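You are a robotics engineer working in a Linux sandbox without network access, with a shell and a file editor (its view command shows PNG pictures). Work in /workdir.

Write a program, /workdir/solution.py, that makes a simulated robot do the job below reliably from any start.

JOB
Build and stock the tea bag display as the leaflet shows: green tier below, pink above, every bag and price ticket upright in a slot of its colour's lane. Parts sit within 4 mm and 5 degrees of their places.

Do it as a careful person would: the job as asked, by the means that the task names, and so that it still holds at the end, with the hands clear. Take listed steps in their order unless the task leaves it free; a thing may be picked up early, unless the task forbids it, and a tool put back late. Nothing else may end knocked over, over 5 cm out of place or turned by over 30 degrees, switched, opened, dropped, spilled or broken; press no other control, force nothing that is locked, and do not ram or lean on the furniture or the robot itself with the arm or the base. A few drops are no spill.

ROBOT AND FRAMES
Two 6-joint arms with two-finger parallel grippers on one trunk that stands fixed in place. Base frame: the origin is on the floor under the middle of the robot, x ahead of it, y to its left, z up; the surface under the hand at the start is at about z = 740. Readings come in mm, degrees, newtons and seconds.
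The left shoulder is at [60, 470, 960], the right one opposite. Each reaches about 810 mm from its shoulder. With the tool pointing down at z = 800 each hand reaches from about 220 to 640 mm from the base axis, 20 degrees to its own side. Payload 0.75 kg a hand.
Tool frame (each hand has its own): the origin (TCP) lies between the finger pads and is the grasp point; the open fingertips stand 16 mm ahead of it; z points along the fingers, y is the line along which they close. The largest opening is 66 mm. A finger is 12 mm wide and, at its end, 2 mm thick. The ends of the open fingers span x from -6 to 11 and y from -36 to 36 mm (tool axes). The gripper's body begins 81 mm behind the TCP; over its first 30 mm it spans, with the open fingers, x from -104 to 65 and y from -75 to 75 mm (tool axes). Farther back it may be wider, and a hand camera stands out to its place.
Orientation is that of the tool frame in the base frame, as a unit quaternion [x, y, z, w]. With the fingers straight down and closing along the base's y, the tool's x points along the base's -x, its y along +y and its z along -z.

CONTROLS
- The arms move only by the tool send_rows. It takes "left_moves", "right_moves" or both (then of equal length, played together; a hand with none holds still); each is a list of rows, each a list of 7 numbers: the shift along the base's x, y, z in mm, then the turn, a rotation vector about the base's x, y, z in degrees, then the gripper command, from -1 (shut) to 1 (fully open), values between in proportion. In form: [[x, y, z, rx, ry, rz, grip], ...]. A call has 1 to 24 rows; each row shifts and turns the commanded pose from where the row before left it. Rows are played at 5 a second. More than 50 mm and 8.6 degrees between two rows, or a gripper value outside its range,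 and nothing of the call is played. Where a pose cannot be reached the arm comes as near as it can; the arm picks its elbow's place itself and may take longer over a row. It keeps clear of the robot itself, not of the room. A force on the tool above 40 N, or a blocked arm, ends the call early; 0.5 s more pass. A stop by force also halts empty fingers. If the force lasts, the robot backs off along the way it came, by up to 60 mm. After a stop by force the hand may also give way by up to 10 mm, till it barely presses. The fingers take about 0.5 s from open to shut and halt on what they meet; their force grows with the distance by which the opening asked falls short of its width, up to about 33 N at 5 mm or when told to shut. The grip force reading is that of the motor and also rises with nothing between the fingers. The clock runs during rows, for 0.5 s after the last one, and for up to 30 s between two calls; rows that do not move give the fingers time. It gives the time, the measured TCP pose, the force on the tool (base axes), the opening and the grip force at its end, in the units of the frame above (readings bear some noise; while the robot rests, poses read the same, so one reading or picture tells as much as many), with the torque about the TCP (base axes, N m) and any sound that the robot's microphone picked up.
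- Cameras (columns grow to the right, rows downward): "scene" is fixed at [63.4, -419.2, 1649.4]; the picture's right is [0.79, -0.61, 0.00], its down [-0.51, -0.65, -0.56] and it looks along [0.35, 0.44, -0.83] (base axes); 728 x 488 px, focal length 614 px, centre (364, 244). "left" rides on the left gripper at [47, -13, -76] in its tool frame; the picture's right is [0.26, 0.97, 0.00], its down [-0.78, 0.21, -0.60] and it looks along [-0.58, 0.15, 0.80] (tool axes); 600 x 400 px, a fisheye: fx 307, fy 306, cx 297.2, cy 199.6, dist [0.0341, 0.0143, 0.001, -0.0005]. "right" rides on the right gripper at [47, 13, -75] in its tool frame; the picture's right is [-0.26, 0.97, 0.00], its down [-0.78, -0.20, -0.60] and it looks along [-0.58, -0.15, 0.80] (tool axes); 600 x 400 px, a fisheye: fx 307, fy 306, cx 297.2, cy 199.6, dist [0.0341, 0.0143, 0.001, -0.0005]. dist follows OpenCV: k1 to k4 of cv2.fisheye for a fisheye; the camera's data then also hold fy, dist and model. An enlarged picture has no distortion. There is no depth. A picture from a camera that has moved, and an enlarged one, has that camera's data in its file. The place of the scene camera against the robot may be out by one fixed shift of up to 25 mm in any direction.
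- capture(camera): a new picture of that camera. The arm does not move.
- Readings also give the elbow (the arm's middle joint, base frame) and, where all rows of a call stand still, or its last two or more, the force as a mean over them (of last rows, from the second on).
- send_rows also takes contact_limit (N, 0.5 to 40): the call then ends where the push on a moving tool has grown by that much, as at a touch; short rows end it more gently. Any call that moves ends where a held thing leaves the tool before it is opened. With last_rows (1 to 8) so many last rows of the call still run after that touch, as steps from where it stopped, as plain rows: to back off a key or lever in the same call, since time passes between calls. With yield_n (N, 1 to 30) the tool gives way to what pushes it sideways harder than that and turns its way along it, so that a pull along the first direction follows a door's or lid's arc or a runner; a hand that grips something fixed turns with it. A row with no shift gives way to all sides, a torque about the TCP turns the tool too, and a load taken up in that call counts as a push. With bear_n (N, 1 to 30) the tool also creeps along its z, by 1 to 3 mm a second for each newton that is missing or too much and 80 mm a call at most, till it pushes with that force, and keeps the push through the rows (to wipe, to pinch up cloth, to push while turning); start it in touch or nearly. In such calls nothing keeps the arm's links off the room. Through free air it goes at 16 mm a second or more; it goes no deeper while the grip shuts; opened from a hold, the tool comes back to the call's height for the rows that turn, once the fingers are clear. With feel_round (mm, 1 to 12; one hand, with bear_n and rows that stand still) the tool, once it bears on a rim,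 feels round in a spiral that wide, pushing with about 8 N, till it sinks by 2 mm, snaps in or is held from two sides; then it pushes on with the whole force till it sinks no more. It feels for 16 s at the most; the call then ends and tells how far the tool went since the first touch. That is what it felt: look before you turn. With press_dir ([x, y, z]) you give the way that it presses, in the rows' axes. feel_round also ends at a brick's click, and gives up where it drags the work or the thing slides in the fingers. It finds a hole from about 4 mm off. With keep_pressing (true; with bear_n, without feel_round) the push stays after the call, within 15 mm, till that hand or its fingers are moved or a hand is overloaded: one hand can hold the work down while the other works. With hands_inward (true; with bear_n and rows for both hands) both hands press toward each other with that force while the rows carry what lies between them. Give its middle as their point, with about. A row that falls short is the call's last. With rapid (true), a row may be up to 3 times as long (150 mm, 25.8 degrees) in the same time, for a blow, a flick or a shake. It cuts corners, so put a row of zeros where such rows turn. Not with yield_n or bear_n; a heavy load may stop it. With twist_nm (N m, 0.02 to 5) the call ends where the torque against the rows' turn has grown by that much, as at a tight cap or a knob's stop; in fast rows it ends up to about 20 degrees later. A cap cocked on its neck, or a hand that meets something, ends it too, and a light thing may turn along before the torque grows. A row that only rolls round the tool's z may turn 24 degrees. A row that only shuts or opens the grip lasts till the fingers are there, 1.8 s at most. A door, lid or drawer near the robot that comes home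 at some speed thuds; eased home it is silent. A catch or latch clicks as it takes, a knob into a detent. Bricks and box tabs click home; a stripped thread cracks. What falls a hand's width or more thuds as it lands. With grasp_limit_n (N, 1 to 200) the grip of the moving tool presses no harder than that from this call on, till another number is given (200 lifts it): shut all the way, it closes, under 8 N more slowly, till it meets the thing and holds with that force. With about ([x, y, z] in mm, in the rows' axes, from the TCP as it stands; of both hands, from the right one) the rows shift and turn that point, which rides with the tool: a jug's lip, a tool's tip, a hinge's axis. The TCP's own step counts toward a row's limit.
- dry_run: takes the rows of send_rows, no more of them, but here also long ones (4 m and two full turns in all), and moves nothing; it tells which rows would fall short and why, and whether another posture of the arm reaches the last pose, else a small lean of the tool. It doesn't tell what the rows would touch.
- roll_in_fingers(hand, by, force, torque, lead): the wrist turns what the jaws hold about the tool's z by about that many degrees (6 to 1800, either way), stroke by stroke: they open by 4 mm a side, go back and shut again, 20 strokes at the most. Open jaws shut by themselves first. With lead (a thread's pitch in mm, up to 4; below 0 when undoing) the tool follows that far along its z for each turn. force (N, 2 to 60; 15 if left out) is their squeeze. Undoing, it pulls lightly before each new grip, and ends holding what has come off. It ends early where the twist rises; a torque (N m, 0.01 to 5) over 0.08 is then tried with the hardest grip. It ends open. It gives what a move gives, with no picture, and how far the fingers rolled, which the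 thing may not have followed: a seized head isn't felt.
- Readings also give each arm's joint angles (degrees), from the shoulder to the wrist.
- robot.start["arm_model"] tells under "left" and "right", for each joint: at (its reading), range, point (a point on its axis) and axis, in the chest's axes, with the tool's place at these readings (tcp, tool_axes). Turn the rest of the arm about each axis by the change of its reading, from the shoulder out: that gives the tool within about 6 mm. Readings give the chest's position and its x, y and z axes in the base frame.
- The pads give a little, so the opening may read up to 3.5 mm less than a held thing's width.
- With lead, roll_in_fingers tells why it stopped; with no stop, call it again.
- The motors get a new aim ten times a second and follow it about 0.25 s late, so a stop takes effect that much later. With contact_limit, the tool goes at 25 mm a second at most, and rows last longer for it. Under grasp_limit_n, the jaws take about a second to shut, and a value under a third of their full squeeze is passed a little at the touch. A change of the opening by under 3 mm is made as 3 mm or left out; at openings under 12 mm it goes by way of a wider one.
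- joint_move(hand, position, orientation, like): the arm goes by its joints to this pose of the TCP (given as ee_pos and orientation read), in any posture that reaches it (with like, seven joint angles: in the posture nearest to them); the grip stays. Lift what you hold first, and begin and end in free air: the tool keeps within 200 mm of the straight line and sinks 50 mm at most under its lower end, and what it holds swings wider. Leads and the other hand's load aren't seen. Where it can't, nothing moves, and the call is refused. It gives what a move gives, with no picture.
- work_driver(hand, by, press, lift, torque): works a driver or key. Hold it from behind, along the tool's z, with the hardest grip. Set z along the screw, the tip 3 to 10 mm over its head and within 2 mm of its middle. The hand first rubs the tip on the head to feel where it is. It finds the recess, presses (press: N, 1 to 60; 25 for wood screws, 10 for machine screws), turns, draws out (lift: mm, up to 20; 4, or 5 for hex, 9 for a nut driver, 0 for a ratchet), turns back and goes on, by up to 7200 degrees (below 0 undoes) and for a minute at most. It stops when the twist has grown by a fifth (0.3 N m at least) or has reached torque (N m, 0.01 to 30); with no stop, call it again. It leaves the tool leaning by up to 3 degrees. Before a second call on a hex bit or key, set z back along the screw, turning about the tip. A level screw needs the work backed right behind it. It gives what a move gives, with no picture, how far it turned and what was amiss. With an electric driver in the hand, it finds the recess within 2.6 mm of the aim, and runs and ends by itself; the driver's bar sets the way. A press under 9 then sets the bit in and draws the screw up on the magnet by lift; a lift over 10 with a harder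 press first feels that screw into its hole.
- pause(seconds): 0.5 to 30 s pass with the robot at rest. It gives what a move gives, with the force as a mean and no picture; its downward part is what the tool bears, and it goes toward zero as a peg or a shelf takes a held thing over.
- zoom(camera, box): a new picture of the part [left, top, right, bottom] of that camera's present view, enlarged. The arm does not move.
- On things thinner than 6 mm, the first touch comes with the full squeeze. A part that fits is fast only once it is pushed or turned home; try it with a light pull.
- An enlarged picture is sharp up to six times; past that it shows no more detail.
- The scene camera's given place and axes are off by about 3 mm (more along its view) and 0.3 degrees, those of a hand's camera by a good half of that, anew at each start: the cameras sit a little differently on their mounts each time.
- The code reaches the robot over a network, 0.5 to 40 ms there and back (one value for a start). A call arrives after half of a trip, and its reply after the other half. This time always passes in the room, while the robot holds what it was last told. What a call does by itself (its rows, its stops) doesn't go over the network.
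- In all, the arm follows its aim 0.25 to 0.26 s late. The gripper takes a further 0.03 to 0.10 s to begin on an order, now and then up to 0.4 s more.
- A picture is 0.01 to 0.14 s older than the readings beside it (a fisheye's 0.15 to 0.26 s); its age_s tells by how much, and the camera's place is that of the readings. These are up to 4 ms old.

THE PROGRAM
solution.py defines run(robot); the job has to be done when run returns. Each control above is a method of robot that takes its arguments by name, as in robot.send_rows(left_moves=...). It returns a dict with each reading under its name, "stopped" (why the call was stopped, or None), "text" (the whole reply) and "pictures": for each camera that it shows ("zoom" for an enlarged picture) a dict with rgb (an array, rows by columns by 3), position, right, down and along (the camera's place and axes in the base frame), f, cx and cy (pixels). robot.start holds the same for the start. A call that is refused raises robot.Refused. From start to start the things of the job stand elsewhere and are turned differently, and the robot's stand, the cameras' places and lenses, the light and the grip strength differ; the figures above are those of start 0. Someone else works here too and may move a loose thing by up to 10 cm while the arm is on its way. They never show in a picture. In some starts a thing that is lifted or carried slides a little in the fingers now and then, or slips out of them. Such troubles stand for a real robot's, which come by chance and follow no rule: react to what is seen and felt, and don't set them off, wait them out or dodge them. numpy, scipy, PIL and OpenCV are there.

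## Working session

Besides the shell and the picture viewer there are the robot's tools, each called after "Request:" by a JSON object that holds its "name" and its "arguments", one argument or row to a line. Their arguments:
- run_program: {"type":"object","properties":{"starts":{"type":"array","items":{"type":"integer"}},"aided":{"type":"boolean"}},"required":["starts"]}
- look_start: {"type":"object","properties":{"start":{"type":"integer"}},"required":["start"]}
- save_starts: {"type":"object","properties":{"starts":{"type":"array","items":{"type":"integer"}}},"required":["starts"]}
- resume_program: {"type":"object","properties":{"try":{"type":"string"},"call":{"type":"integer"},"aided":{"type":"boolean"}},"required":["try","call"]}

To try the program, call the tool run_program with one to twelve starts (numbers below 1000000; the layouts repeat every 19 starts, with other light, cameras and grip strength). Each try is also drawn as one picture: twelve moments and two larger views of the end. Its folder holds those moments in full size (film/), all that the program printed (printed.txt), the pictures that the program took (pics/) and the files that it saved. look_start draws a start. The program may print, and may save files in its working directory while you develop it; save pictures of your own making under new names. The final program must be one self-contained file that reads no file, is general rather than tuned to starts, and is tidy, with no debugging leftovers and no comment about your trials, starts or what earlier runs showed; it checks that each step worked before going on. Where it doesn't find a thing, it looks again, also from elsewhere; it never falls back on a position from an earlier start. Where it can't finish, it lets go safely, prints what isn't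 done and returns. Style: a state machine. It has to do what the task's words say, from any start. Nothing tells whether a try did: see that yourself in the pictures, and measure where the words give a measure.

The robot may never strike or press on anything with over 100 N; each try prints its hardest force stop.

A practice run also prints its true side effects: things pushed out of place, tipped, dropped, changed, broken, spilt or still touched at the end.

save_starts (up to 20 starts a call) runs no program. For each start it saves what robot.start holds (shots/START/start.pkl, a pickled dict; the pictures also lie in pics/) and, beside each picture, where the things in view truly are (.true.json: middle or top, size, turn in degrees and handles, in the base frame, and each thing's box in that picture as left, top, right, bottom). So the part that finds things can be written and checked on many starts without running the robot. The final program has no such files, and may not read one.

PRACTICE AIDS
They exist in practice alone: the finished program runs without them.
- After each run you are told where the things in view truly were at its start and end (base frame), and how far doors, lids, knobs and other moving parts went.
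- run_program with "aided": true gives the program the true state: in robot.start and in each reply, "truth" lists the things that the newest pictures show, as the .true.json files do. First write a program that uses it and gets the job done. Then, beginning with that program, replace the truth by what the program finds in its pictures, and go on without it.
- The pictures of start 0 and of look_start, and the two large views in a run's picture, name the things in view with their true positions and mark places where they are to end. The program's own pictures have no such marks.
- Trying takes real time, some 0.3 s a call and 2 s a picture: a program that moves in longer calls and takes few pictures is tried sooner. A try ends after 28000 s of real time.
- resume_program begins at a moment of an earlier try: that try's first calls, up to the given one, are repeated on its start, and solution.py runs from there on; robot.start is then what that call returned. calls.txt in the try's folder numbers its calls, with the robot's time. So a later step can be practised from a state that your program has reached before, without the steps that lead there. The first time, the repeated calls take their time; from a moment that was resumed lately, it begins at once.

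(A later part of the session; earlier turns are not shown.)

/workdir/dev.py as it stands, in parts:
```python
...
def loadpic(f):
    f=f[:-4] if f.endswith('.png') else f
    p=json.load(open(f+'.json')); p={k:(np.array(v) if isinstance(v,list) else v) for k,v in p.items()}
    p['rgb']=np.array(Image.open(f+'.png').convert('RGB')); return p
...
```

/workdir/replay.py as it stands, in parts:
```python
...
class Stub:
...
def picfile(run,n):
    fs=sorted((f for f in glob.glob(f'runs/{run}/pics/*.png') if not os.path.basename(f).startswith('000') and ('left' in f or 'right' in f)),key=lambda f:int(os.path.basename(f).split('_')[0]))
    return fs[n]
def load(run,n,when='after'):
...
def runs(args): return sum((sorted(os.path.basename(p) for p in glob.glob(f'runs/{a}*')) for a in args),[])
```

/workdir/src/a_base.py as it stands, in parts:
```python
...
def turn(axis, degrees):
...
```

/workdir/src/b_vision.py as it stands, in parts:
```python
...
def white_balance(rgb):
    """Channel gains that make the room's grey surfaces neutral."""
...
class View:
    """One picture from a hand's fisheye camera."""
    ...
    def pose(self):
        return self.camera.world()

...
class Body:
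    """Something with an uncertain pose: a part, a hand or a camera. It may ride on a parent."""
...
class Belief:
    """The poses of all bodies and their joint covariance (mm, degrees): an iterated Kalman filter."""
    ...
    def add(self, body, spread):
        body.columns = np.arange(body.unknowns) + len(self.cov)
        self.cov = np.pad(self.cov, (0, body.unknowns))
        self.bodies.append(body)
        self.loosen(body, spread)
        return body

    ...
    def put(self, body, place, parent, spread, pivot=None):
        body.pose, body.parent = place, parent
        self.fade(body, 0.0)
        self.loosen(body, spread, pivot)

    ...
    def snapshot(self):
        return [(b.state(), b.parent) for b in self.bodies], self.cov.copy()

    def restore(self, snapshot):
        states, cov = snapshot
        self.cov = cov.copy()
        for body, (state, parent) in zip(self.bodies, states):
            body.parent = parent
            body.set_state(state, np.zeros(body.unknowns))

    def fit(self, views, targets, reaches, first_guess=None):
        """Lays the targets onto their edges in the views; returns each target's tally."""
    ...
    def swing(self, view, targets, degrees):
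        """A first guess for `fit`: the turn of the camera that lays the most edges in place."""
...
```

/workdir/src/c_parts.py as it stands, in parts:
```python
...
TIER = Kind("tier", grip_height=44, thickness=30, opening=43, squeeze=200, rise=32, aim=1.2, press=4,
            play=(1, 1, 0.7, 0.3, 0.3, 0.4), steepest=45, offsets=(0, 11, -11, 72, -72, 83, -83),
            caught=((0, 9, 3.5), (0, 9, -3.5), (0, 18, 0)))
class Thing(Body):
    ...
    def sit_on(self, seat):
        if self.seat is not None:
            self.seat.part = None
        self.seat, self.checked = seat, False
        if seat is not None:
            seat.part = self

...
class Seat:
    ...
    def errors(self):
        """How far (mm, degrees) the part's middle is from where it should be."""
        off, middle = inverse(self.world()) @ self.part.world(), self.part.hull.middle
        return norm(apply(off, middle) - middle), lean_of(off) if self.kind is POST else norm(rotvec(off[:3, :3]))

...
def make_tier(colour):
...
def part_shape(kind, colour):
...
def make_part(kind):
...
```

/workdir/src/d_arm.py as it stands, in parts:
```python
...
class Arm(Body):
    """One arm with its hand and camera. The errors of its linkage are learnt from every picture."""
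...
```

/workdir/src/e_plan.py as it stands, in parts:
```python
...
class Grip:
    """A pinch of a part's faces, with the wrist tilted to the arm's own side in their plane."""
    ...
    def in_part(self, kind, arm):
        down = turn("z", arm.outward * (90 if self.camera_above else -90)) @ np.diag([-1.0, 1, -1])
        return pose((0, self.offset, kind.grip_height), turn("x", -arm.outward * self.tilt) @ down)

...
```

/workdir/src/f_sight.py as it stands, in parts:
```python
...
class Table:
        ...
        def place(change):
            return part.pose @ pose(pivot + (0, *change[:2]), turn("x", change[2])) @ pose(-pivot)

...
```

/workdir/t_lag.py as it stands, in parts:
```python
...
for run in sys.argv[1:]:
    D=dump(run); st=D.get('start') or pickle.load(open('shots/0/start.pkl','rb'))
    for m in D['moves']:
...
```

Request:
{"name": "run_program", "arguments": {
  "starts": [184,185,186,187,188,189,190,191,192,193,194,195],
  "aided": false
}}

```text
start 184: the program ran to its end; ended at 1065 s after 538 calls; force stops 0; side effects: none; picture: runs/040_start184/film.png
truly, at the start (base frame, mm): green rack tier middle [547.0, 12.0, 761.0], turned -87.0 degrees; pink rack tier middle [374.0, 0.0, 761.0], turned -88.0 degrees; yellow-tagged tea bag middle [340.0, 247.0, 799.0], turned -87.0 degrees; red-tagged tea bag middle [386.0, 250.0, 799.0], turned -87.0 degrees; blue-tagged tea bag middle [432.0, 253.0, 799.0], turned -87.0 degrees; blue-tagged tea bag middle [478.0, 255.0, 799.0], turned -87.0 degrees; yellow-tagged tea bag middle [524.0, 258.0, 799.0], turned -87.0 degrees; red-tagged tea bag middle [570.0, 260.0, 799.0], turned -87.0 degrees; red-tagged tea bag middle [345.0, -252.0, 799.0], turned -84.0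 degrees; blue-tagged tea bag middle [391.0, -247.0, 799.0], turned -84.0 degrees; yellow-tagged tea bag middle [437.0, -242.0, 799.0], turned -84.0 degrees; red-tagged tea bag middle [483.0, -237.0, 799.0], turned -84.0 degrees; yellow-tagged tea bag middle [528.0, -232.0, 799.0], turned -84.0 degrees; blue-tagged tea bag middle [574.0, -227.0, 799.0], turned -84.0 degrees; rack post middle [428.0, -372.0, 815.0], turned -119.0 degrees; rack post middle [470.0, -396.0, 815.0], turned -119.0 degrees
truly, at the end (base frame, mm): green rack tier middle [371.0, 6.0, 761.0], turned -89.0 degrees; pink rack tier middle [371.0, 7.0, 900.0], turned -89.0 degrees; yellow-tagged tea bag middle [345.0, 5.0, 816.0], turned -89.0 degrees; red-tagged tea bag middle [344.0, 89.0, 954.0], turned -90.0 degrees; blue-tagged tea bag middle [348.0, -78.0, 816.0], turned -89.0 degrees; blue-tagged tea bag middle [398.0, -77.0, 816.0], turned -89.0 degrees; yellow-tagged tea bag middle [347.0, 7.0, 954.0], turned -89.0 degrees; red-tagged tea bag middle [394.0, 90.0, 954.0], turned -89.0 degrees; red-tagged tea bag middle [395.0, 89.0, 816.0], turned -89.0 degrees; blue-tagged tea bag middle [347.0, -76.0, 954.0], turned -89.0 degrees; yellow-tagged tea bag middle [396.0, 7.0, 816.0], turned -89.0 degrees; red-tagged tea bag middle [346.0, 90.0, 816.0], turned -89.0 degrees; yellow-tagged tea bag middle [397.0, 6.0, 954.0], turned -89.0 degrees; blue-tagged tea bag middle [398.0, -76.0, 954.0], turned -89.0 degrees; rack post middle [323.0, -140.0, 829.0], turned -89.0 degrees; rack post middle [320.0, 151.0, 829.0], turned 170.0 degrees
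The display is built and stocked.

start 185: the program ran to its end; ended at 1206 s after 612 calls; force stops 0; side effects: none; picture: runs/040_start185/film.png
truly, at the start (base frame, mm): green rack tier middle [574.0, 64.0, 761.0], turned -90.0 degrees; pink rack tier middle [413.0, 53.0, 761.0], turned -85.0 degrees; yellow-tagged tea bag middle [345.0, 295.0, 799.0], turned -90.0 degrees; red-tagged tea bag middle [391.0, 295.0, 799.0], turned -90.0 degrees; blue-tagged tea bag middle [437.0, 295.0, 799.0], turned -90.0 degrees; blue-tagged tea bag middle [483.0, 295.0, 799.0], turned -90.0 degrees; yellow-tagged tea bag middle [529.0, 295.0, 799.0], turned -90.0 degrees; red-tagged tea bag middle [575.0, 295.0, 799.0], turned -90.0 degrees; red-tagged tea bag middle [353.0, -199.0, 799.0], turned -90.0 degrees; blue-tagged tea bag middle [399.0, -199.0, 799.0], turned -90.0 degrees; yellow-tagged tea bag middle [445.0, -199.0, 799.0], turned -90.0 degrees; red-tagged tea bag middle [491.0, -198.0, 799.0], turned -90.0 degrees; yellow-tagged tea bag middle [537.0, -198.0, 799.0], turned -90.0 degrees; blue-tagged tea bag middle [583.0, -197.0, 799.0], turned -90.0 degrees; rack post middle [627.0, -313.0, 815.0], turned -122.0 degrees; rack post middle [668.0, -338.0, 815.0], turned -122.0 degrees
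truly, at the end (base frame, mm): green rack tier middle [410.0, 21.0, 761.0], turned -90.0 degrees; pink rack tier middle [409.0, 21.0, 900.0], turned -90.0 degrees; yellow-tagged tea bag middle [386.0, 20.0, 954.0], turned -90.0 degrees; red-tagged tea bag middle [385.0, 103.0, 954.0], turned -91.0 degrees; blue-tagged tea bag middle [385.0, -61.0, 816.0], turned -90.0 degrees; blue-tagged tea bag middle [435.0, -61.0, 816.0], turned -90.0 degrees; yellow-tagged tea bag middle [435.0, 22.0, 954.0], turned -90.0 degrees; red-tagged tea bag middle [435.0, 104.0, 954.0], turned -91.0 degrees; red-tagged tea bag middle [387.0, 103.0, 816.0], turned -90.0 degrees; blue-tagged tea bag middle [435.0, -62.0, 954.0], turned -91.0 degrees; yellow-tagged tea bag middle [386.0, 22.0, 816.0], turned -90.0 degrees; red-tagged tea bag middle [437.0, 103.0, 816.0], turned -91.0 degrees; yellow-tagged tea bag middle [436.0, 22.0, 816.0], turned -91.0 degrees; blue-tagged tea bag middle [384.0, -60.0, 954.0], turned -91.0 degrees; rack post middle [459.0, -124.0, 829.0], turned 139.0 degrees; rack post middle [361.0, 166.0, 829.0], turned -39.0 degrees
The display is built and stocked.

start 186: the program ran to its end; ended at 1180 s after 597 calls; force stops 0; side effects: none; picture: runs/040_start186/film.png
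truly, at the start (base frame, mm): green rack tier middle [522.0, -110.0, 761.0], turned -91.0 degrees; pink rack tier middle [360.0, -104.0, 761.0], turned -87.0 degrees; yellow-tagged tea bag middle [348.0, 122.0, 799.0], turned -89.0 degrees; red-tagged tea bag middle [394.0, 123.0, 799.0], turned -89.0 degrees; blue-tagged tea bag middle [440.0, 124.0, 799.0], turned -89.0 degrees; blue-tagged tea bag middle [486.0, 124.0, 799.0], turned -89.0 degrees; yellow-tagged tea bag middle [532.0, 125.0, 799.0], turned -89.0 degrees; red-tagged tea bag middle [578.0, 125.0, 799.0], turned -89.0 degrees; red-tagged tea bag middle [316.0, -340.0, 799.0], turned -94.0 degrees; blue-tagged tea bag middle [361.0, -343.0, 799.0], turned -94.0 degrees; yellow-tagged tea bag middle [407.0, -346.0, 799.0], turned -94.0 degrees; red-tagged tea bag middle [453.0, -349.0, 799.0], turned -94.0 degrees; yellow-tagged tea bag middle [499.0, -353.0, 799.0], turned -94.0 degrees; blue-tagged tea bag middle [545.0, -356.0, 799.0], turned -94.0 degrees; rack post middle [543.0, -486.0, 815.0], turned -74.0 degrees; rack post middle [589.0, -472.0, 815.0], turned -74.0 degrees
truly, at the end (base frame, mm): green rack tier middle [359.0, -98.0, 761.0], turned -89.0 degrees; pink rack tier middle [360.0, -98.0, 900.0], turned -89.0 degrees; yellow-tagged tea bag middle [336.0, -98.0, 954.0], turned -89.0 degrees; red-tagged tea bag middle [334.0, -16.0, 816.0], turned -88.0 degrees; blue-tagged tea bag middle [337.0, -181.0, 954.0], turned -89.0 degrees; blue-tagged tea bag middle [336.0, -180.0, 816.0], turned -89.0 degrees; yellow-tagged tea bag middle [335.0, -98.0, 816.0], turned -89.0 degrees; red-tagged tea bag middle [384.0, -14.0, 954.0], turned -89.0 degrees; red-tagged tea bag middle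 [385.0, -15.0, 816.0], turned -89.0 degrees; blue-tagged tea bag middle [389.0, -180.0, 954.0], turned -89.0 degrees; yellow-tagged tea bag middle [387.0, -96.0, 954.0], turned -89.0 degrees; red-tagged tea bag middle [335.0, -14.0, 954.0], turned -88.0 degrees; yellow-tagged tea bag middle [386.0, -97.0, 816.0], turned -89.0 degrees; blue-tagged tea bag middle [386.0, -179.0, 816.0], turned -89.0 degrees; rack post middle [307.0, 46.0, 829.0], turned -68.0 degrees; rack post middle [407.0, 48.0, 829.0], turned 52.0 degrees
The display is built and stocked.

start 187: the program ran to its end; ended at 1129 s after 555 calls; force stops 0; side effects: none; picture: runs/040_start187/film.png
truly, at the start (base frame, mm): green rack tier middle [535.0, 3.0, 761.0], turned -91.0 degrees; pink rack tier middle [372.0, 0.0, 761.0], turned -86.0 degrees; yellow-tagged tea bag middle [365.0, 239.0, 799.0], turned -91.0 degrees; red-tagged tea bag middle [411.0, 237.0, 799.0], turned -91.0 degrees; blue-tagged tea bag middle [457.0, 236.0, 799.0], turned -91.0 degrees; blue-tagged tea bag middle [503.0, 235.0, 799.0], turned -91.0 degrees; yellow-tagged tea bag middle [549.0, 234.0, 799.0], turned -91.0 degrees; red-tagged tea bag middle [595.0, 233.0, 799.0], turned -91.0 degrees; red-tagged tea bag middle [328.0, -257.0, 799.0], turned -85.0 degrees; blue-tagged tea bag middle [374.0, -253.0, 799.0], turned -85.0 degrees; yellow-tagged tea bag middle [420.0, -249.0, 799.0], turned -85.0 degrees; red-tagged tea bag middle [466.0, -245.0, 799.0], turned -85.0 degrees; yellow-tagged tea bag middle [512.0, -241.0, 799.0], turned -85.0 degrees; blue-tagged tea bag middle [557.0, -237.0, 799.0], turned -85.0 degrees; rack post middle [498.0, -384.0, 815.0], turned -58.0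 degrees; rack post middle [539.0, -358.0, 815.0], turned -58.0 degrees
truly, at the end (base frame, mm): green rack tier middle [371.0, -5.0, 761.0], turned -90.0 degrees; pink rack tier middle [371.0, -5.0, 900.0], turned -90.0 degrees; yellow-tagged tea bag middle [347.0, -5.0, 816.0], turned -90.0 degrees; red-tagged tea bag middle [346.0, 78.0, 954.0], turned -92.0 degrees; blue-tagged tea bag middle [346.0, -88.0, 816.0], turned -90.0 degrees; blue-tagged tea bag middle [397.0, -90.0, 816.0], turned -90.0 degrees; yellow-tagged tea bag middle [346.0, -5.0, 954.0], turned -90.0 degrees; red-tagged tea bag middle [395.0, 77.0, 954.0], turned -90.0 degrees; red-tagged tea bag middle [396.0, 79.0, 816.0], turned -90.0 degrees; blue-tagged tea bag middle [345.0, -87.0, 954.0], turned -90.0 degrees; yellow-tagged tea bag middle [396.0, -5.0, 816.0], turned -90.0 degrees; red-tagged tea bag middle [347.0, 78.0, 816.0], turned -90.0 degrees; yellow-tagged tea bag middle [396.0, -3.0, 954.0], turned -90.0 degrees; blue-tagged tea bag middle [396.0, -88.0, 954.0], turned -90.0 degrees; rack post middle [420.0, -150.0, 829.0], turned 29.0 degrees; rack post middle [321.0, -150.0, 829.0], turned 30.0 degrees
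Setback: the pink tier is not where it was
The display is built and stocked.

start 188: the program ran to its end; ended at 1218 s after 607 calls; force stops 0; side effects: none; picture: runs/040_start188/film.png
truly, at the start (base frame, mm): green rack tier middle [535.0, 100.0, 761.0], turned -90.0 degrees; pink rack tier middle [349.0, 103.0, 761.0], turned -91.0 degrees; yellow-tagged tea bag middle [347.0, 347.0, 799.0], turned -88.0 degrees; red-tagged tea bag middle [393.0, 349.0, 799.0], turned -88.0 degrees; blue-tagged tea bag middle [439.0, 350.0, 799.0], turned -88.0 degrees; blue-tagged tea bag middle [485.0, 351.0, 799.0], turned -88.0 degrees; yellow-tagged tea bag middle [531.0, 352.0, 799.0], turned -88.0 degrees; red-tagged tea bag middle [577.0, 354.0, 799.0], turned -88.0 degrees; red-tagged tea bag middle [359.0, -125.0, 799.0], turned -91.0 degrees; blue-tagged tea bag middle [405.0, -126.0, 799.0], turned -91.0 degrees; yellow-tagged tea bag middle [451.0, -126.0, 799.0], turned -91.0 degrees; red-tagged tea bag middle [497.0, -126.0, 799.0], turned -91.0 degrees; yellow-tagged tea bag middle [543.0, -127.0, 799.0], turned -91.0 degrees; blue-tagged tea bag middle [589.0, -127.0, 799.0], turned -91.0 degrees; rack post middle [382.0, -219.0, 815.0], turned -116.0 degrees; rack post middle [425.0, -240.0, 815.0], turned -116.0 degrees
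truly, at the end (base frame, mm): green rack tier middle [349.0, 96.0, 761.0], turned -90.0 degrees; pink rack tier middle [350.0, 96.0, 900.0], turned -90.0 degrees; yellow-tagged tea bag middle [376.0, 96.0, 954.0], turned -90.0 degrees; red-tagged tea bag middle [373.0, 178.0, 954.0], turned -90.0 degrees; blue-tagged tea bag middle [326.0, 13.0, 954.0], turned -90.0 degrees; blue-tagged tea bag middle [324.0, 14.0, 816.0], turned -90.0 degrees; yellow-tagged tea bag middle [325.0, 94.0, 954.0], turned -90.0 degrees; red-tagged tea bag middle [375.0, 178.0, 816.0], turned -90.0 degrees; red-tagged tea bag middle [325.0, 177.0, 954.0], turned -90.0 degrees; blue-tagged tea bag middle [374.0, 14.0, 816.0], turned -90.0 degrees; yellow-tagged tea bag middle [325.0, 97.0, 816.0], turned -90.0 degrees; red-tagged tea bag middle [325.0, 179.0, 816.0], turned -90.0 degrees; blue-tagged tea bag middle [374.0, 12.0, 954.0], turned -90.0 degrees; rack post middle [400.0, -49.0, 829.0], turned 129.0 degrees; rack post middle [299.0, 240.0, 829.0], turned -170.0 degrees; rack post middle [300.0, -50.0, 829.0], turned -110.0 degrees
The display is built and stocked.

start 189: the program ran to its end; ended at 1101 s after 549 calls; force stops 0; side effects: none; picture: runs/040_start189/film.png
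truly, at the start (base frame, mm): green rack tier middle [539.0, -73.0, 761.0], turned -97.0 degrees; pink rack tier middle [357.0, -78.0, 761.0], turned -90.0 degrees; yellow-tagged tea bag middle [332.0, 208.0, 799.0], turned -88.0 degrees; red-tagged tea bag middle [378.0, 210.0, 799.0], turned -88.0 degrees; blue-tagged tea bag middle [424.0, 211.0, 799.0], turned -88.0 degrees; blue-tagged tea bag middle [470.0, 212.0, 799.0], turned -88.0 degrees; yellow-tagged tea bag middle [516.0, 214.0, 799.0], turned -88.0 degrees; red-tagged tea bag middle [562.0, 215.0, 799.0], turned -88.0 degrees; red-tagged tea bag middle [338.0, -313.0, 799.0], turned -89.0 degrees; blue-tagged tea bag middle [384.0, -312.0, 799.0], turned -89.0 degrees; yellow-tagged tea bag middle [430.0, -311.0, 799.0], turned -89.0 degrees; red-tagged tea bag middle [476.0, -310.0, 799.0], turned -89.0 degrees; yellow-tagged tea bag middle [522.0, -308.0, 799.0], turned -89.0 degrees; blue-tagged tea bag middle [568.0, -307.0, 799.0], turned -89.0 degrees; rack post middle [520.0, -438.0, 815.0], turned -115.0 degrees; rack post middle [564.0, -458.0, 815.0], turned -115.0 degrees
truly, at the end (base frame, mm): green rack tier middle [360.0, -5.0, 761.0], turned -90.0 degrees; pink rack tier middle [360.0, -5.0, 900.0], turned -90.0 degrees; yellow-tagged tea bag middle [336.0, -5.0, 816.0], turned -90.0 degrees; red-tagged tea bag middle [383.0, 77.0, 954.0], turned -90.0 degrees; blue-tagged tea bag middle [335.0, -88.0, 816.0], turned -90.0 degrees; blue-tagged tea bag middle [386.0, -90.0, 816.0], turned -90.0 degrees; yellow-tagged tea bag middle [386.0, -7.0, 816.0], turned -90.0 degrees; red-tagged tea bag middle [333.0, 77.0, 954.0], turned -91.0 degrees; blue-tagged tea bag middle [336.0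, -87.0, 954.0], turned -90.0 degrees; yellow-tagged tea bag middle [334.0, -6.0, 954.0], turned -90.0 degrees; red-tagged tea bag middle [384.0, 77.0, 816.0], turned -90.0 degrees; yellow-tagged tea bag middle [385.0, -4.0, 954.0], turned -90.0 degrees; blue-tagged tea bag middle [386.0, -88.0, 954.0], turned -90.0 degrees; rack post middle [310.0, 140.0, 829.0], turned 82.0 degrees; rack post middle [410.0, -150.0, 829.0], turned 21.0 degrees; rack post middle [309.0, -151.0, 829.0], turned -99.0 degrees
The display is built and stocked.

start 190: the program ran to its end; ended at 1153 s after 582 calls; force stops 0; side effects: none; picture: runs/040_start190/film.png
truly, at the start (base frame, mm): green rack tier middle [539.0, 53.0, 761.0], turned -88.0 degrees; pink rack tier middle [365.0, 39.0, 761.0], turned -91.0 degrees; yellow-tagged tea bag middle [355.0, 312.0, 799.0], turned -90.0 degrees; red-tagged tea bag middle [401.0, 312.0, 799.0], turned -90.0 degrees; blue-tagged tea bag middle [447.0, 312.0, 799.0], turned -90.0 degrees; blue-tagged tea bag middle [493.0, 312.0, 799.0], turned -90.0 degrees; yellow-tagged tea bag middle [539.0, 312.0, 799.0], turned -90.0 degrees; red-tagged tea bag middle [585.0, 312.0, 799.0], turned -90.0 degrees; red-tagged tea bag middle [310.0, -192.0, 799.0], turned -91.0 degrees; blue-tagged tea bag middle [356.0, -193.0, 799.0], turned -91.0 degrees; yellow-tagged tea bag middle [402.0, -193.0, 799.0], turned -91.0 degrees; red-tagged tea bag middle [448.0, -194.0, 799.0], turned -91.0 degrees; yellow-tagged tea bag middle [494.0, -195.0, 799.0], turned -91.0 degrees; blue-tagged tea bag middle [540.0, -195.0, 799.0], turned -91.0 degrees; rack post middle [378.0, -319.0, 815.0], turned -58.0 degrees; rack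 post middle [418.0, -294.0, 815.0], turned -58.0 degrees
truly, at the end (base frame, mm): green rack tier middle [366.0, 27.0, 761.0], turned -91.0 degrees; pink rack tier middle [366.0, 26.0, 900.0], turned -91.0 degrees; yellow-tagged tea bag middle [340.0, 26.0, 954.0], turned -91.0 degrees; red-tagged tea bag middle [342.0, 110.0, 954.0], turned -92.0 degrees; blue-tagged tea bag middle [339.0, -56.0, 816.0], turned -91.0 degrees; blue-tagged tea bag middle [389.0, -56.0, 816.0], turned -91.0 degrees; yellow-tagged tea bag middle [391.0, 25.0, 954.0], turned -91.0 degrees; red-tagged tea bag middle [393.0, 108.0, 954.0], turned -91.0 degrees; red-tagged tea bag middle [393.0, 109.0, 815.0], turned -91.0 degrees; blue-tagged tea bag middle [391.0, -57.0, 954.0], turned -91.0 degrees; red-tagged tea bag middle [342.0, 110.0, 816.0], turned -91.0 degrees; yellow-tagged tea bag middle [392.0, 27.0, 816.0], turned -91.0 degrees; blue-tagged tea bag middle [340.0, -57.0, 954.0], turned -91.0 degrees; rack post middle [414.0, -119.0, 829.0], turned 20.0 degrees; rack post middle [318.0, 173.0, 829.0], turned 99.0 degrees; rack post middle [313.0, -118.0, 829.0], turned -41.0 degrees
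The display is built and stocked.

start 191: the program ran to its end; ended at 1072 s after 525 calls; force stops 0; side effects: none; picture: runs/040_start191/film.png
truly, at the start (base frame, mm): green rack tier middle [531.0, -35.0, 761.0], turned -85.0 degrees; pink rack tier middle [352.0, -31.0, 761.0], turned -90.0 degrees; yellow-tagged tea bag middle [325.0, 200.0, 799.0], turned -86.0 degrees; red-tagged tea bag middle [371.0, 204.0, 799.0], turned -86.0 degrees; blue-tagged tea bag middle [417.0, 207.0, 799.0], turned -86.0 degrees; blue-tagged tea bag middle [463.0, 211.0, 799.0], turned -86.0 degrees; yellow-tagged tea bag middle [509.0, 214.0, 799.0], turned -86.0 degrees; red-tagged tea bag middle [555.0, 217.0, 799.0], turned -86.0 degrees; red-tagged tea bag middle [348.0, -289.0, 799.0], turned -89.0 degrees; blue-tagged tea bag middle [394.0, -289.0, 799.0], turned -89.0 degrees; yellow-tagged tea bag middle [440.0, -288.0, 799.0], turned -89.0 degrees; red-tagged tea bag middle [486.0, -287.0, 799.0], turned -89.0 degrees; yellow-tagged tea bag middle [532.0, -286.0, 799.0], turned -89.0 degrees; blue-tagged tea bag middle [578.0, -285.0, 799.0], turned -89.0 degrees; rack post middle [564.0, -415.0, 815.0], turned -99.0 degrees; rack post middle [611.0, -423.0, 815.0], turned -99.0 degrees
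truly, at the end (base frame, mm): green rack tier middle [350.0, -20.0, 761.0], turned -89.0 degrees; pink rack tier middle [349.0, -20.0, 900.0], turned -89.0 degrees; yellow-tagged tea bag middle [324.0, -21.0, 816.0], turned -89.0 degrees; red-tagged tea bag middle [373.0, 64.0, 954.0], turned -89.0 degrees; blue-tagged tea bag middle [326.0, -104.0, 816.0], turned -89.0 degrees; blue-tagged tea bag middle [375.0, -104.0, 816.0], turned -89.0 degrees; yellow-tagged tea bag middle [375.0, -21.0, 816.0], turned -89.0 degrees; red-tagged tea bag middle [322.0, 62.0, 954.0], turned -89.0 degrees; red-tagged tea bag middle [324.0, 63.0, 816.0], turned -89.0 degrees; blue-tagged tea bag middle [376.0, -103.0, 954.0], turned -89.0 degrees; yellow-tagged tea bag middle [373.0, -18.0, 954.0], turned -89.0 degrees; red-tagged tea bag middle [372.0, 64.0, 816.0], turned -89.0 degrees; yellow-tagged tea bag middle [323.0, -20.0, 954.0], turned -89.0 degrees; blue-tagged tea bag middle [326.0, -102.0, 954.0], turned -89.0 degrees; rack post middle [397.0, 126.0, 829.0], turned 11.0 degrees; rack post middle [302.0, -166.0, 829.0], turned -150.0 degrees
The display is built and stocked.

start 192: the program ran to its end; ended at 1110 s after 563 calls; force stops 0; side effects: none; picture: runs/040_start192/film.png
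truly, at the start (base frame, mm): green rack tier middle [538.0, -13.0, 761.0], turned -87.0 degrees; pink rack tier middle [362.0, -2.0, 761.0], turned -86.0 degrees; yellow-tagged tea bag middle [333.0, 260.0, 799.0], turned -93.0 degrees; red-tagged tea bag middle [379.0, 257.0, 799.0], turned -93.0 degrees; blue-tagged tea bag middle [425.0, 255.0, 799.0], turned -93.0 degrees; blue-tagged tea bag middle [471.0, 253.0, 799.0], turned -93.0 degrees; yellow-tagged tea bag middle [517.0, 251.0, 799.0], turned -93.0 degrees; red-tagged tea bag middle [563.0, 249.0, 799.0], turned -93.0 degrees; red-tagged tea bag middle [361.0, -252.0, 799.0], turned -88.0 degrees; blue-tagged tea bag middle [407.0, -251.0, 799.0], turned -88.0 degrees; yellow-tagged tea bag middle [453.0, -249.0, 799.0], turned -88.0 degrees; red-tagged tea bag middle [499.0, -248.0, 799.0], turned -88.0 degrees; yellow-tagged tea bag middle [545.0, -246.0, 799.0], turned -88.0 degrees; blue-tagged tea bag middle [591.0, -245.0, 799.0], turned -88.0 degrees; rack post middle [441.0, -345.0, 815.0], turned -89.0 degrees; rack post middle [489.0, -345.0, 815.0], turned -89.0 degrees
truly, at the end (base frame, mm): green rack tier middle [362.0, -4.0, 761.0], turned -91.0 degrees; pink rack tier middle [363.0, -5.0, 900.0], turned -91.0 degrees; yellow-tagged tea bag middle [389.0, -5.0, 816.0], turned -91.0 degrees; red-tagged tea bag middle [339.0, 79.0, 954.0], turned -91.0 degrees; blue-tagged tea bag middle [337.0, -87.0, 816.0], turned -91.0 degrees; blue-tagged tea bag middle [386.0, -89.0, 816.0], turned -90.0 degrees; yellow-tagged tea bag middle [339.0, -4.0, 954.0], turned -90.0 degrees; red-tagged tea bag middle [389.0, 77.0, 954.0], turned -91.0 degrees; red-tagged tea bag middle [388.0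, 80.0, 816.0], turned -91.0 degrees; blue-tagged tea bag middle [336.0, -86.0, 954.0], turned -90.0 degrees; yellow-tagged tea bag middle [337.0, -3.0, 816.0], turned -91.0 degrees; red-tagged tea bag middle [339.0, 79.0, 816.0], turned -91.0 degrees; yellow-tagged tea bag middle [387.0, -4.0, 954.0], turned -91.0 degrees; blue-tagged tea bag middle [387.0, -88.0, 954.0], turned -91.0 degrees; rack post middle [314.0, 141.0, 829.0], turned 90.0 degrees; rack post middle [410.0, -150.0, 829.0], turned 9.0 degrees
The display is built and stocked.

start 193: the program ran to its end; ended at 1121 s after 558 calls; force stops 0; side effects: none; picture: runs/040_start193/film.png
truly, at the start (base frame, mm): green rack tier middle [570.0, -67.0, 761.0], turned -90.0 degrees; pink rack tier middle [409.0, -41.0, 761.0], turned -93.0 degrees; yellow-tagged tea bag middle [391.0, 195.0, 799.0], turned -87.0 degrees; red-tagged tea bag middle [437.0, 197.0, 799.0], turned -87.0 degrees; blue-tagged tea bag middle [483.0, 200.0, 799.0], turned -87.0 degrees; blue-tagged tea bag middle [529.0, 203.0, 799.0], turned -87.0 degrees; yellow-tagged tea bag middle [575.0, 205.0, 799.0], turned -87.0 degrees; red-tagged tea bag middle [621.0, 208.0, 799.0], turned -87.0 degrees; red-tagged tea bag middle [375.0, -300.0, 799.0], turned -89.0 degrees; blue-tagged tea bag middle [421.0, -299.0, 799.0], turned -89.0 degrees; yellow-tagged tea bag middle [467.0, -298.0, 799.0], turned -89.0 degrees; red-tagged tea bag middle [513.0, -297.0, 799.0], turned -89.0 degrees; yellow-tagged tea bag middle [559.0, -295.0, 799.0], turned -89.0 degrees; blue-tagged tea bag middle [605.0, -294.0, 799.0], turned -89.0 degrees; rack post middle [592.0, -436.0, 815.0], turned -98.0 degrees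; rack post middle [639.0, -443.0, 815.0], turned -98.0 degrees
truly, at the end (base frame, mm): green rack tier middle [409.0, -26.0, 761.0], turned -90.0 degrees; pink rack tier middle [409.0, -26.0, 900.0], turned -90.0 degrees; yellow-tagged tea bag middle [383.0, -27.0, 954.0], turned -90.0 degrees; red-tagged tea bag middle [384.0, 55.0, 954.0], turned -90.0 degrees; blue-tagged tea bag middle [383.0, -108.0, 816.0], turned -90.0 degrees; blue-tagged tea bag middle [435.0, -108.0, 816.0], turned -90.0 degrees; yellow-tagged tea bag middle [385.0, -26.0, 816.0], turned -90.0 degrees; red-tagged tea bag middle [436.0, 55.0, 954.0], turned -90.0 degrees; red-tagged tea bag middle [383.0, 57.0, 815.0], turned -90.0 degrees; blue-tagged tea bag middle [384.0, -108.0, 954.0], turned -90.0 degrees; red-tagged tea bag middle [435.0, 58.0, 816.0], turned -90.0 degrees; yellow-tagged tea bag middle [435.0, -26.0, 954.0], turned -90.0 degrees; blue-tagged tea bag middle [435.0, -109.0, 954.0], turned -90.0 degrees; rack post middle [458.0, 119.0, 829.0], turned 10.0 degrees; rack post middle [359.0, 120.0, 829.0], turned 69.0 degrees; rack post middle [459.0, -170.0, 829.0], turned 9.0 degrees
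The display is built and stocked.

start 194: the program ran to its end; ended at 1100 s after 552 calls; force stops 0; side effects: none; picture: runs/040_start194/film.png
truly, at the start (base frame, mm): green rack tier middle [535.0, -50.0, 761.0], turned -90.0 degrees; pink rack tier middle [376.0, -46.0, 761.0], turned -90.0 degrees; yellow-tagged tea bag middle [324.0, 211.0, 799.0], turned -97.0 degrees; red-tagged tea bag middle [370.0, 205.0, 799.0], turned -97.0 degrees; blue-tagged tea bag middle [416.0, 200.0, 799.0], turned -97.0 degrees; blue-tagged tea bag middle [461.0, 195.0, 799.0], turned -97.0 degrees; yellow-tagged tea bag middle [507.0, 189.0, 799.0], turned -97.0 degrees; red-tagged tea bag middle [553.0, 184.0, 799.0], turned -97.0 degrees; red-tagged tea bag middle [309.0, -273.0, 799.0], turned -91.0 degrees; blue-tagged tea bag middle [355.0, -273.0, 799.0], turned -91.0 degrees; yellow-tagged tea bag middle [401.0, -274.0, 799.0], turned -91.0 degrees; red-tagged tea bag middle [447.0, -275.0, 799.0], turned -91.0 degrees; yellow-tagged tea bag middle [493.0, -276.0, 799.0], turned -91.0 degrees; blue-tagged tea bag middle [539.0, -277.0, 799.0], turned -91.0 degrees; rack post middle [369.0, -384.0, 815.0], turned -112.0 degrees; rack post middle [414.0, -402.0, 815.0], turned -112.0 degrees
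truly, at the end (base frame, mm): green rack tier middle [380.0, -13.0, 761.0], turned -90.0 degrees; pink rack tier middle [380.0, -12.0, 900.0], turned -90.0 degrees; yellow-tagged tea bag middle [356.0, -14.0, 816.0], turned -89.0 degrees; red-tagged tea bag middle [405.0, 71.0, 954.0], turned -89.0 degrees; blue-tagged tea bag middle [357.0, -95.0, 816.0], turned -89.0 degrees; blue-tagged tea bag middle [407.0, -95.0, 816.0], turned -89.0 degrees; red-tagged tea bag middle [354.0, 70.0, 954.0], turned -91.0 degrees; red-tagged tea bag middle [405.0, 72.0, 816.0], turned -90.0 degrees; blue-tagged tea bag middle [357.0, -95.0, 954.0], turned -90.0 degrees; yellow-tagged tea bag middle [356.0, -13.0, 954.0], turned -90.0 degrees; red-tagged tea bag middle [356.0, 70.0, 816.0], turned -90.0 degrees; yellow-tagged tea bag middle [406.0, -11.0, 954.0], turned -90.0 degrees; blue-tagged tea bag middle [407.0, -94.0, 954.0], turned -90.0 degrees; rack post middle [331.0, -159.0, 829.0], turned -89.0 degrees; rack post middle [330.0, 132.0, 829.0], turned 170.0 degrees; rack post middle [432.0, -158.0, 829.0], turned -69.0 degrees
The display is built and stocked.

start 195: the program ran to its end; ended at 1221 s after 597 calls; force stops 0; side effects: none; picture: runs/040_start195/film.png
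truly, at the start (base frame, mm): green rack tier middle [535.0, 50.0, 761.0], turned -90.0 degrees; pink rack tier middle [380.0, 49.0, 761.0], turned -90.0 degrees; yellow-tagged tea bag middle [313.0, 313.0, 799.0], turned -93.0 degrees; red-tagged tea bag middle [359.0, 311.0, 799.0], turned -93.0 degrees; blue-tagged tea bag middle [405.0, 308.0, 799.0], turned -93.0 degrees; blue-tagged tea bag middle [451.0, 306.0, 799.0], turned -93.0 degrees; yellow-tagged tea bag middle [497.0, 303.0, 799.0], turned -93.0 degrees; red-tagged tea bag middle [543.0, 300.0, 799.0], turned -93.0 degrees; red-tagged tea bag middle [309.0, -191.0, 799.0], turned -87.0 degrees; blue-tagged tea bag middle [355.0, -188.0, 799.0], turned -87.0 degrees; yellow-tagged tea bag middle [401.0, -186.0, 799.0], turned -87.0 degrees; red-tagged tea bag middle [447.0, -183.0, 799.0], turned -87.0 degrees; yellow-tagged tea bag middle [493.0, -181.0, 799.0], turned -87.0 degrees; blue-tagged tea bag middle [539.0, -178.0, 799.0], turned -87.0 degrees; rack post middle [486.0, -332.0, 815.0], turned -83.0 degrees; rack post middle [533.0, -327.0, 815.0], turned -83.0 degrees
truly, at the end (base frame, mm): green rack tier middle [377.0, 39.0, 761.0], turned -90.0 degrees; pink rack tier middle [377.0, 38.0, 900.0], turned -90.0 degrees; yellow-tagged tea bag middle [353.0, 37.0, 954.0], turned -90.0 degrees; red-tagged tea bag middle [402.0, 122.0, 954.0], turned -90.0 degrees; blue-tagged tea bag middle [353.0, -45.0, 816.0], turned -90.0 degrees; blue-tagged tea bag middle [403.0, -45.0, 816.0], turned -90.0 degrees; yellow-tagged tea bag middle [403.0, 38.0, 954.0], turned -90.0 degrees; red-tagged tea bag middle [402.0, 122.0, 816.0], turned -90.0 degrees; red-tagged tea bag middle [353.0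, 120.0, 954.0], turned -90.0 degrees; blue-tagged tea bag middle [353.0, -44.0, 954.0], turned -90.0 degrees; yellow-tagged tea bag middle [353.0, 41.0, 816.0], turned -90.0 degrees; red-tagged tea bag middle [351.0, 119.0, 816.0], turned -90.0 degrees; yellow-tagged tea bag middle [402.0, 39.0, 816.0], turned -90.0 degrees; blue-tagged tea bag middle [403.0, -45.0, 954.0], turned -90.0 degrees; rack post middle [326.0, 183.0, 829.0], turned 50.0 degrees; rack post middle [426.0, 184.0, 829.0], turned 71.0 degrees
The display is built and stocked.
```

```bash
cd /workdir && ls runs/040_start184 runs/040_start184/film; ls runs/040_start184/pics | tail -4; head -c 600 runs/040_start184/printed.txt
```

```text
runs/040_start184:
calls.txt
film
film.png
pics
printed.txt
solution.py

runs/040_start184/film:
00_0s.png
01_40s.png
02_77s.png
03_117s.png
04_170s.png
05_238s.png
06_379s.png
07_530s.png
08_696s.png
09_815s.png
10_953s.png
11_1065s.png
586_left.json
586_left.png
592_right.json
592_right.png
The display is built and stocked.
```

View /workdir/runs/040_start184/film.png

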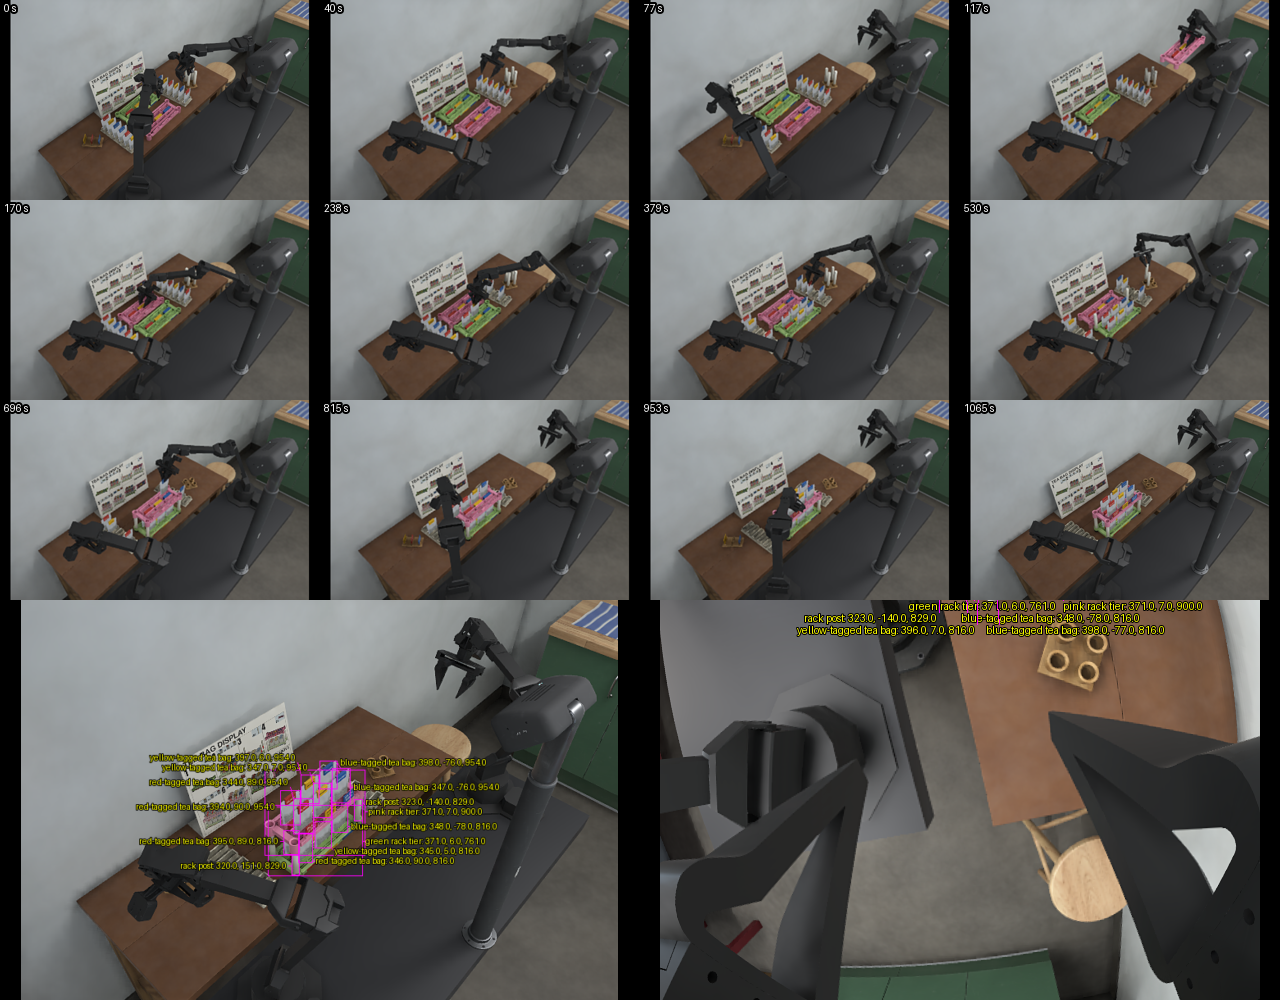

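```bash
cd /workdir && cat > endpics.py <<'E'
"""the last two hand pictures of each try, side by side"""
import sys,glob,os,cv2,numpy as np
ims=[]
for run in sum((sorted(glob.glob(f'runs/{a}*')) for a in sys.argv[1:]),[]):
    fs=sorted(glob.glob(run+'/pics/*.png'),key=lambda f:int(os.path.basename(f).split('_')[0]))[-2:]
    for f in sorted(fs,key=lambda f:'right' in f):
        im=cv2.imread(f)[0:300,100:500].copy(); im=np.clip(im*min(110/im.mean(),1.7),0,255).astype(np.uint8)
        cv2.putText(im,run.split('start')[1]+' '+os.path.basename(f)[:-4],(4,14),0,.5,(255,255,255)); ims.append(im)
ims+=[ims[0]*0]*(-len(ims)%4); cv2.imwrite('m.png',np.vstack([np.hstack(ims[i:i+4]) for i in range(0,len(ims),4)]))
E
python3 endpics.py 040_start18
```

```text
(no output)
```

View /workdir/m.png

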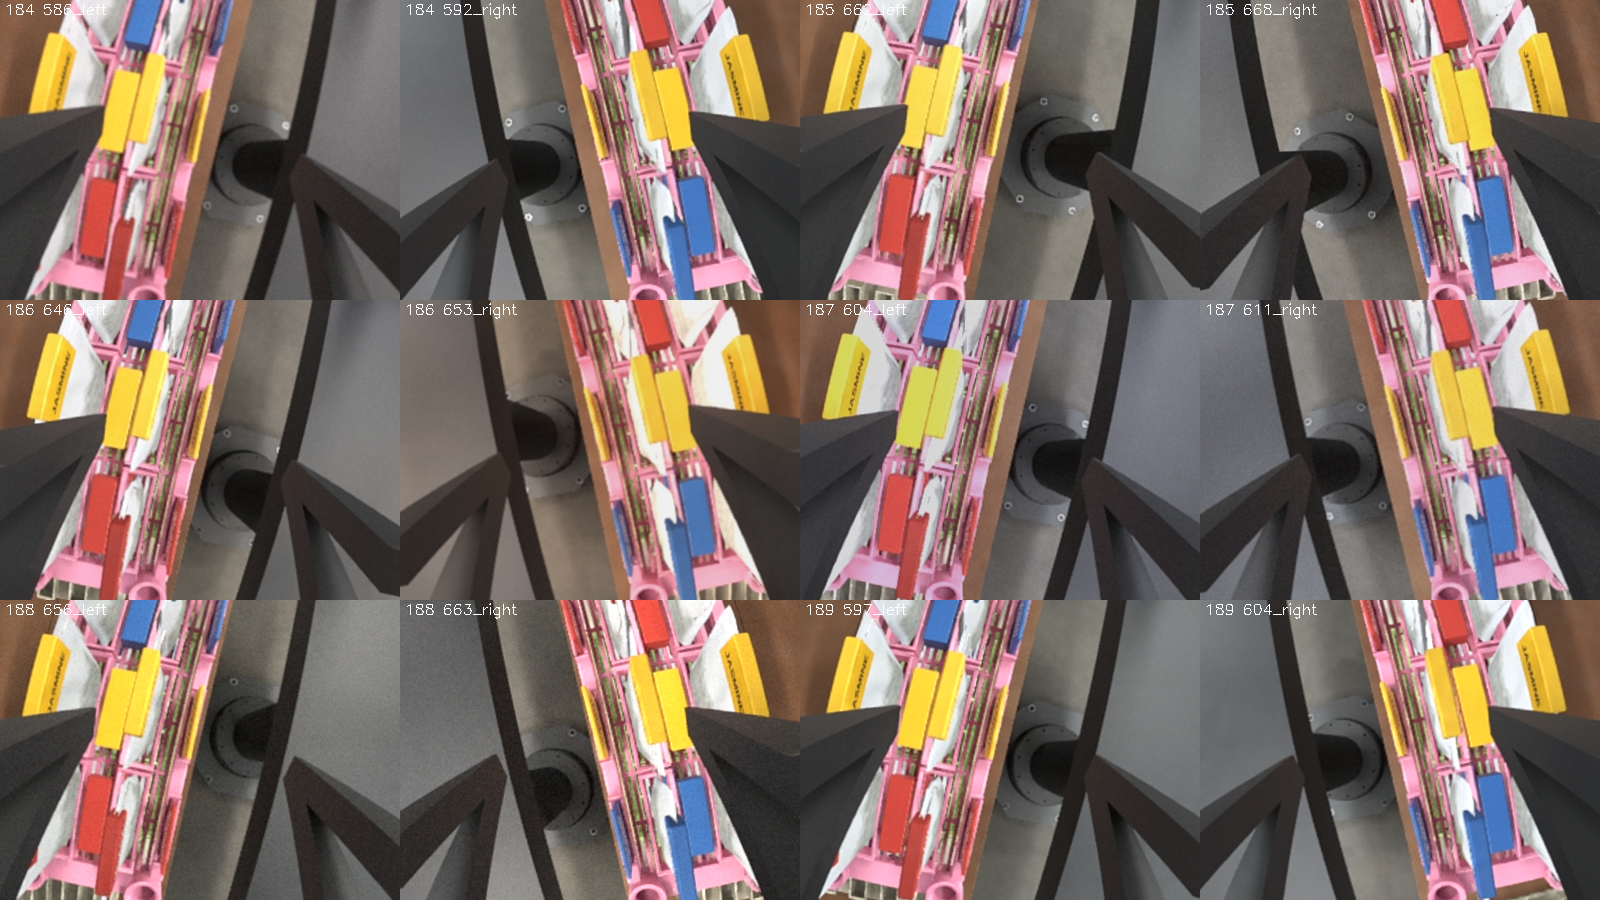

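```bash
cd /workdir && cat > t_end.py <<'E'
"""fits the pink tier and its tickets anew in the last two hand pictures of each try"""
from replay import *
for run in runs(sys.argv[1:]):
    fs=sorted(glob.glob(f'runs/{run}/pics/*.png'),key=lambda f:int(os.path.basename(f).split('_')[0]))[-2:]
    B=Belief(); pink=make_tier('pink'); pink.found=True; B.add(pink,np.zeros(6)); parts=[]
    for seat in pink.seats:
        p=make_part(seat.kind); p.colour=seat.colour; p.shape=part_shape(seat.kind,seat.colour); p.found=True
        B.add(p,np.zeros(6)); p.sit_on(seat); B.put(p,seat.place,pink,seat.play); parts.append(p)
    views=[]
    for f in fs:
        side='left' if 'left' in f else 'right'; pic=loadpic(f); st=pickle.load(open('shots/0/start.pkl','rb'))
        arm=Arm(Stub(st),side,Belief()); best=None
        gains=white_balance(loadpic(f'runs/{run}/pics/000_{side}.png')['rgb']) if os.path.exists(f'runs/{run}/pics/000_{side}.png') else white_balance(pic['rgb'])
        cam=B.add(Body('c',None,np.eye(4)),np.zeros(6)); v=View(pic,gains,cam); base=B.snapshot()
        for y,tilt in ((30,28),(30,36),(30,44),(70,28)):
            B.restore(base); B.put(cam,pose((-50,arm.outward*y,180-44))@Grip(tilt,True,0).in_part(TIER,arm)@arm.mount,None,[4]*3+[1.5]*3)
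            r=B.fit([v],[pink]+parts[:6],(8,5,3,1.5),B.swing(v,[pink]+parts[:6],3)); g=sum(r.values())
            if best is None or 2*g[0]-g[1]>best[0]: best=(2*g[0]-g[1],B.snapshot())
        B.restore(best[1]); views.append(v)
    out=[]
    for p in parts[6:]:
        base=B.snapshot(); res=[]
        for lean in (0,3,-3,7,-7):
            B.restore(base); B.put(p,p.seat.place@pose(rot=turn('y',lean)),pink,(0.5,1.5,1.5,2,4,1.5))
            g=B.fit(views,[p],(3,2,1.5))[p]; res.append((2*g[0]-g[1],g,p.seat.errors()))
        B.restore(base); _,g,e=max(res,key=lambda r:r[0]); out.append(f'{p.colour} {e[0]:.1f}mm {e[1]:.1f}deg ({g[0]}/{g[1]})')
    print(run,'  '.join(out),flush=True)
E
./py t_end.py 040; python3 endpics.py 040_start19
```

```text
040_start184 red 0.4mm 0.5deg (34/37)  yellow 0.3mm 1.0deg (42/47)  blue 0.3mm 1.3deg (36/38)
040_start185 red 0.5mm 0.6deg (34/37)  yellow 0.4mm 0.7deg (44/47)  blue 0.7mm 1.1deg (35/37)
040_start186 red 0.2mm 0.9deg (31/37)  yellow 0.3mm 1.0deg (43/47)  blue 0.3mm 0.8deg (34/37)
040_start187 red 0.4mm 1.7deg (33/36)  yellow 0.8mm 0.9deg (42/46)  blue 1.0mm 1.5deg (34/35)
040_start188 red 0.2mm 0.6deg (31/37)  yellow 0.3mm 0.8deg (41/44)  blue 1.0mm 1.9deg (32/36)
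040_start189 red 1.0mm 2.1deg (30/36)  yellow 0.5mm 0.7deg (42/47)  blue 0.8mm 1.4deg (34/37)
040_start190 red 0.3mm 0.7deg (36/39)  yellow 0.4mm 0.6deg (43/47)  blue 0.5mm 1.2deg (33/35)
040_start191 red 0.0mm 0.6deg (14/16)  yellow 0.2mm 1.1deg (33/36)  blue 0.8mm 1.4deg (34/37)
040_start192 red 0.5mm 0.9deg (37/38)  yellow 0.2mm 0.5deg (43/48)  blue 0.8mm 1.4deg (34/36)
040_start193 red 0.5mm 1.7deg (34/39)  yellow 0.2mm 0.8deg (43/47)  blue 0.1mm 1.2deg (36/39)
040_start194 red 0.2mm 1.4deg (33/38)  yellow 0.4mm 0.9deg (42/46)  blue 0.7mm 1.5deg (34/36)
040_start195 red 0.3mm 0.9deg (38/39)  yellow 0.2mm 0.9deg (43/47)  blue 0.8mm 1.1deg (32/35)
```

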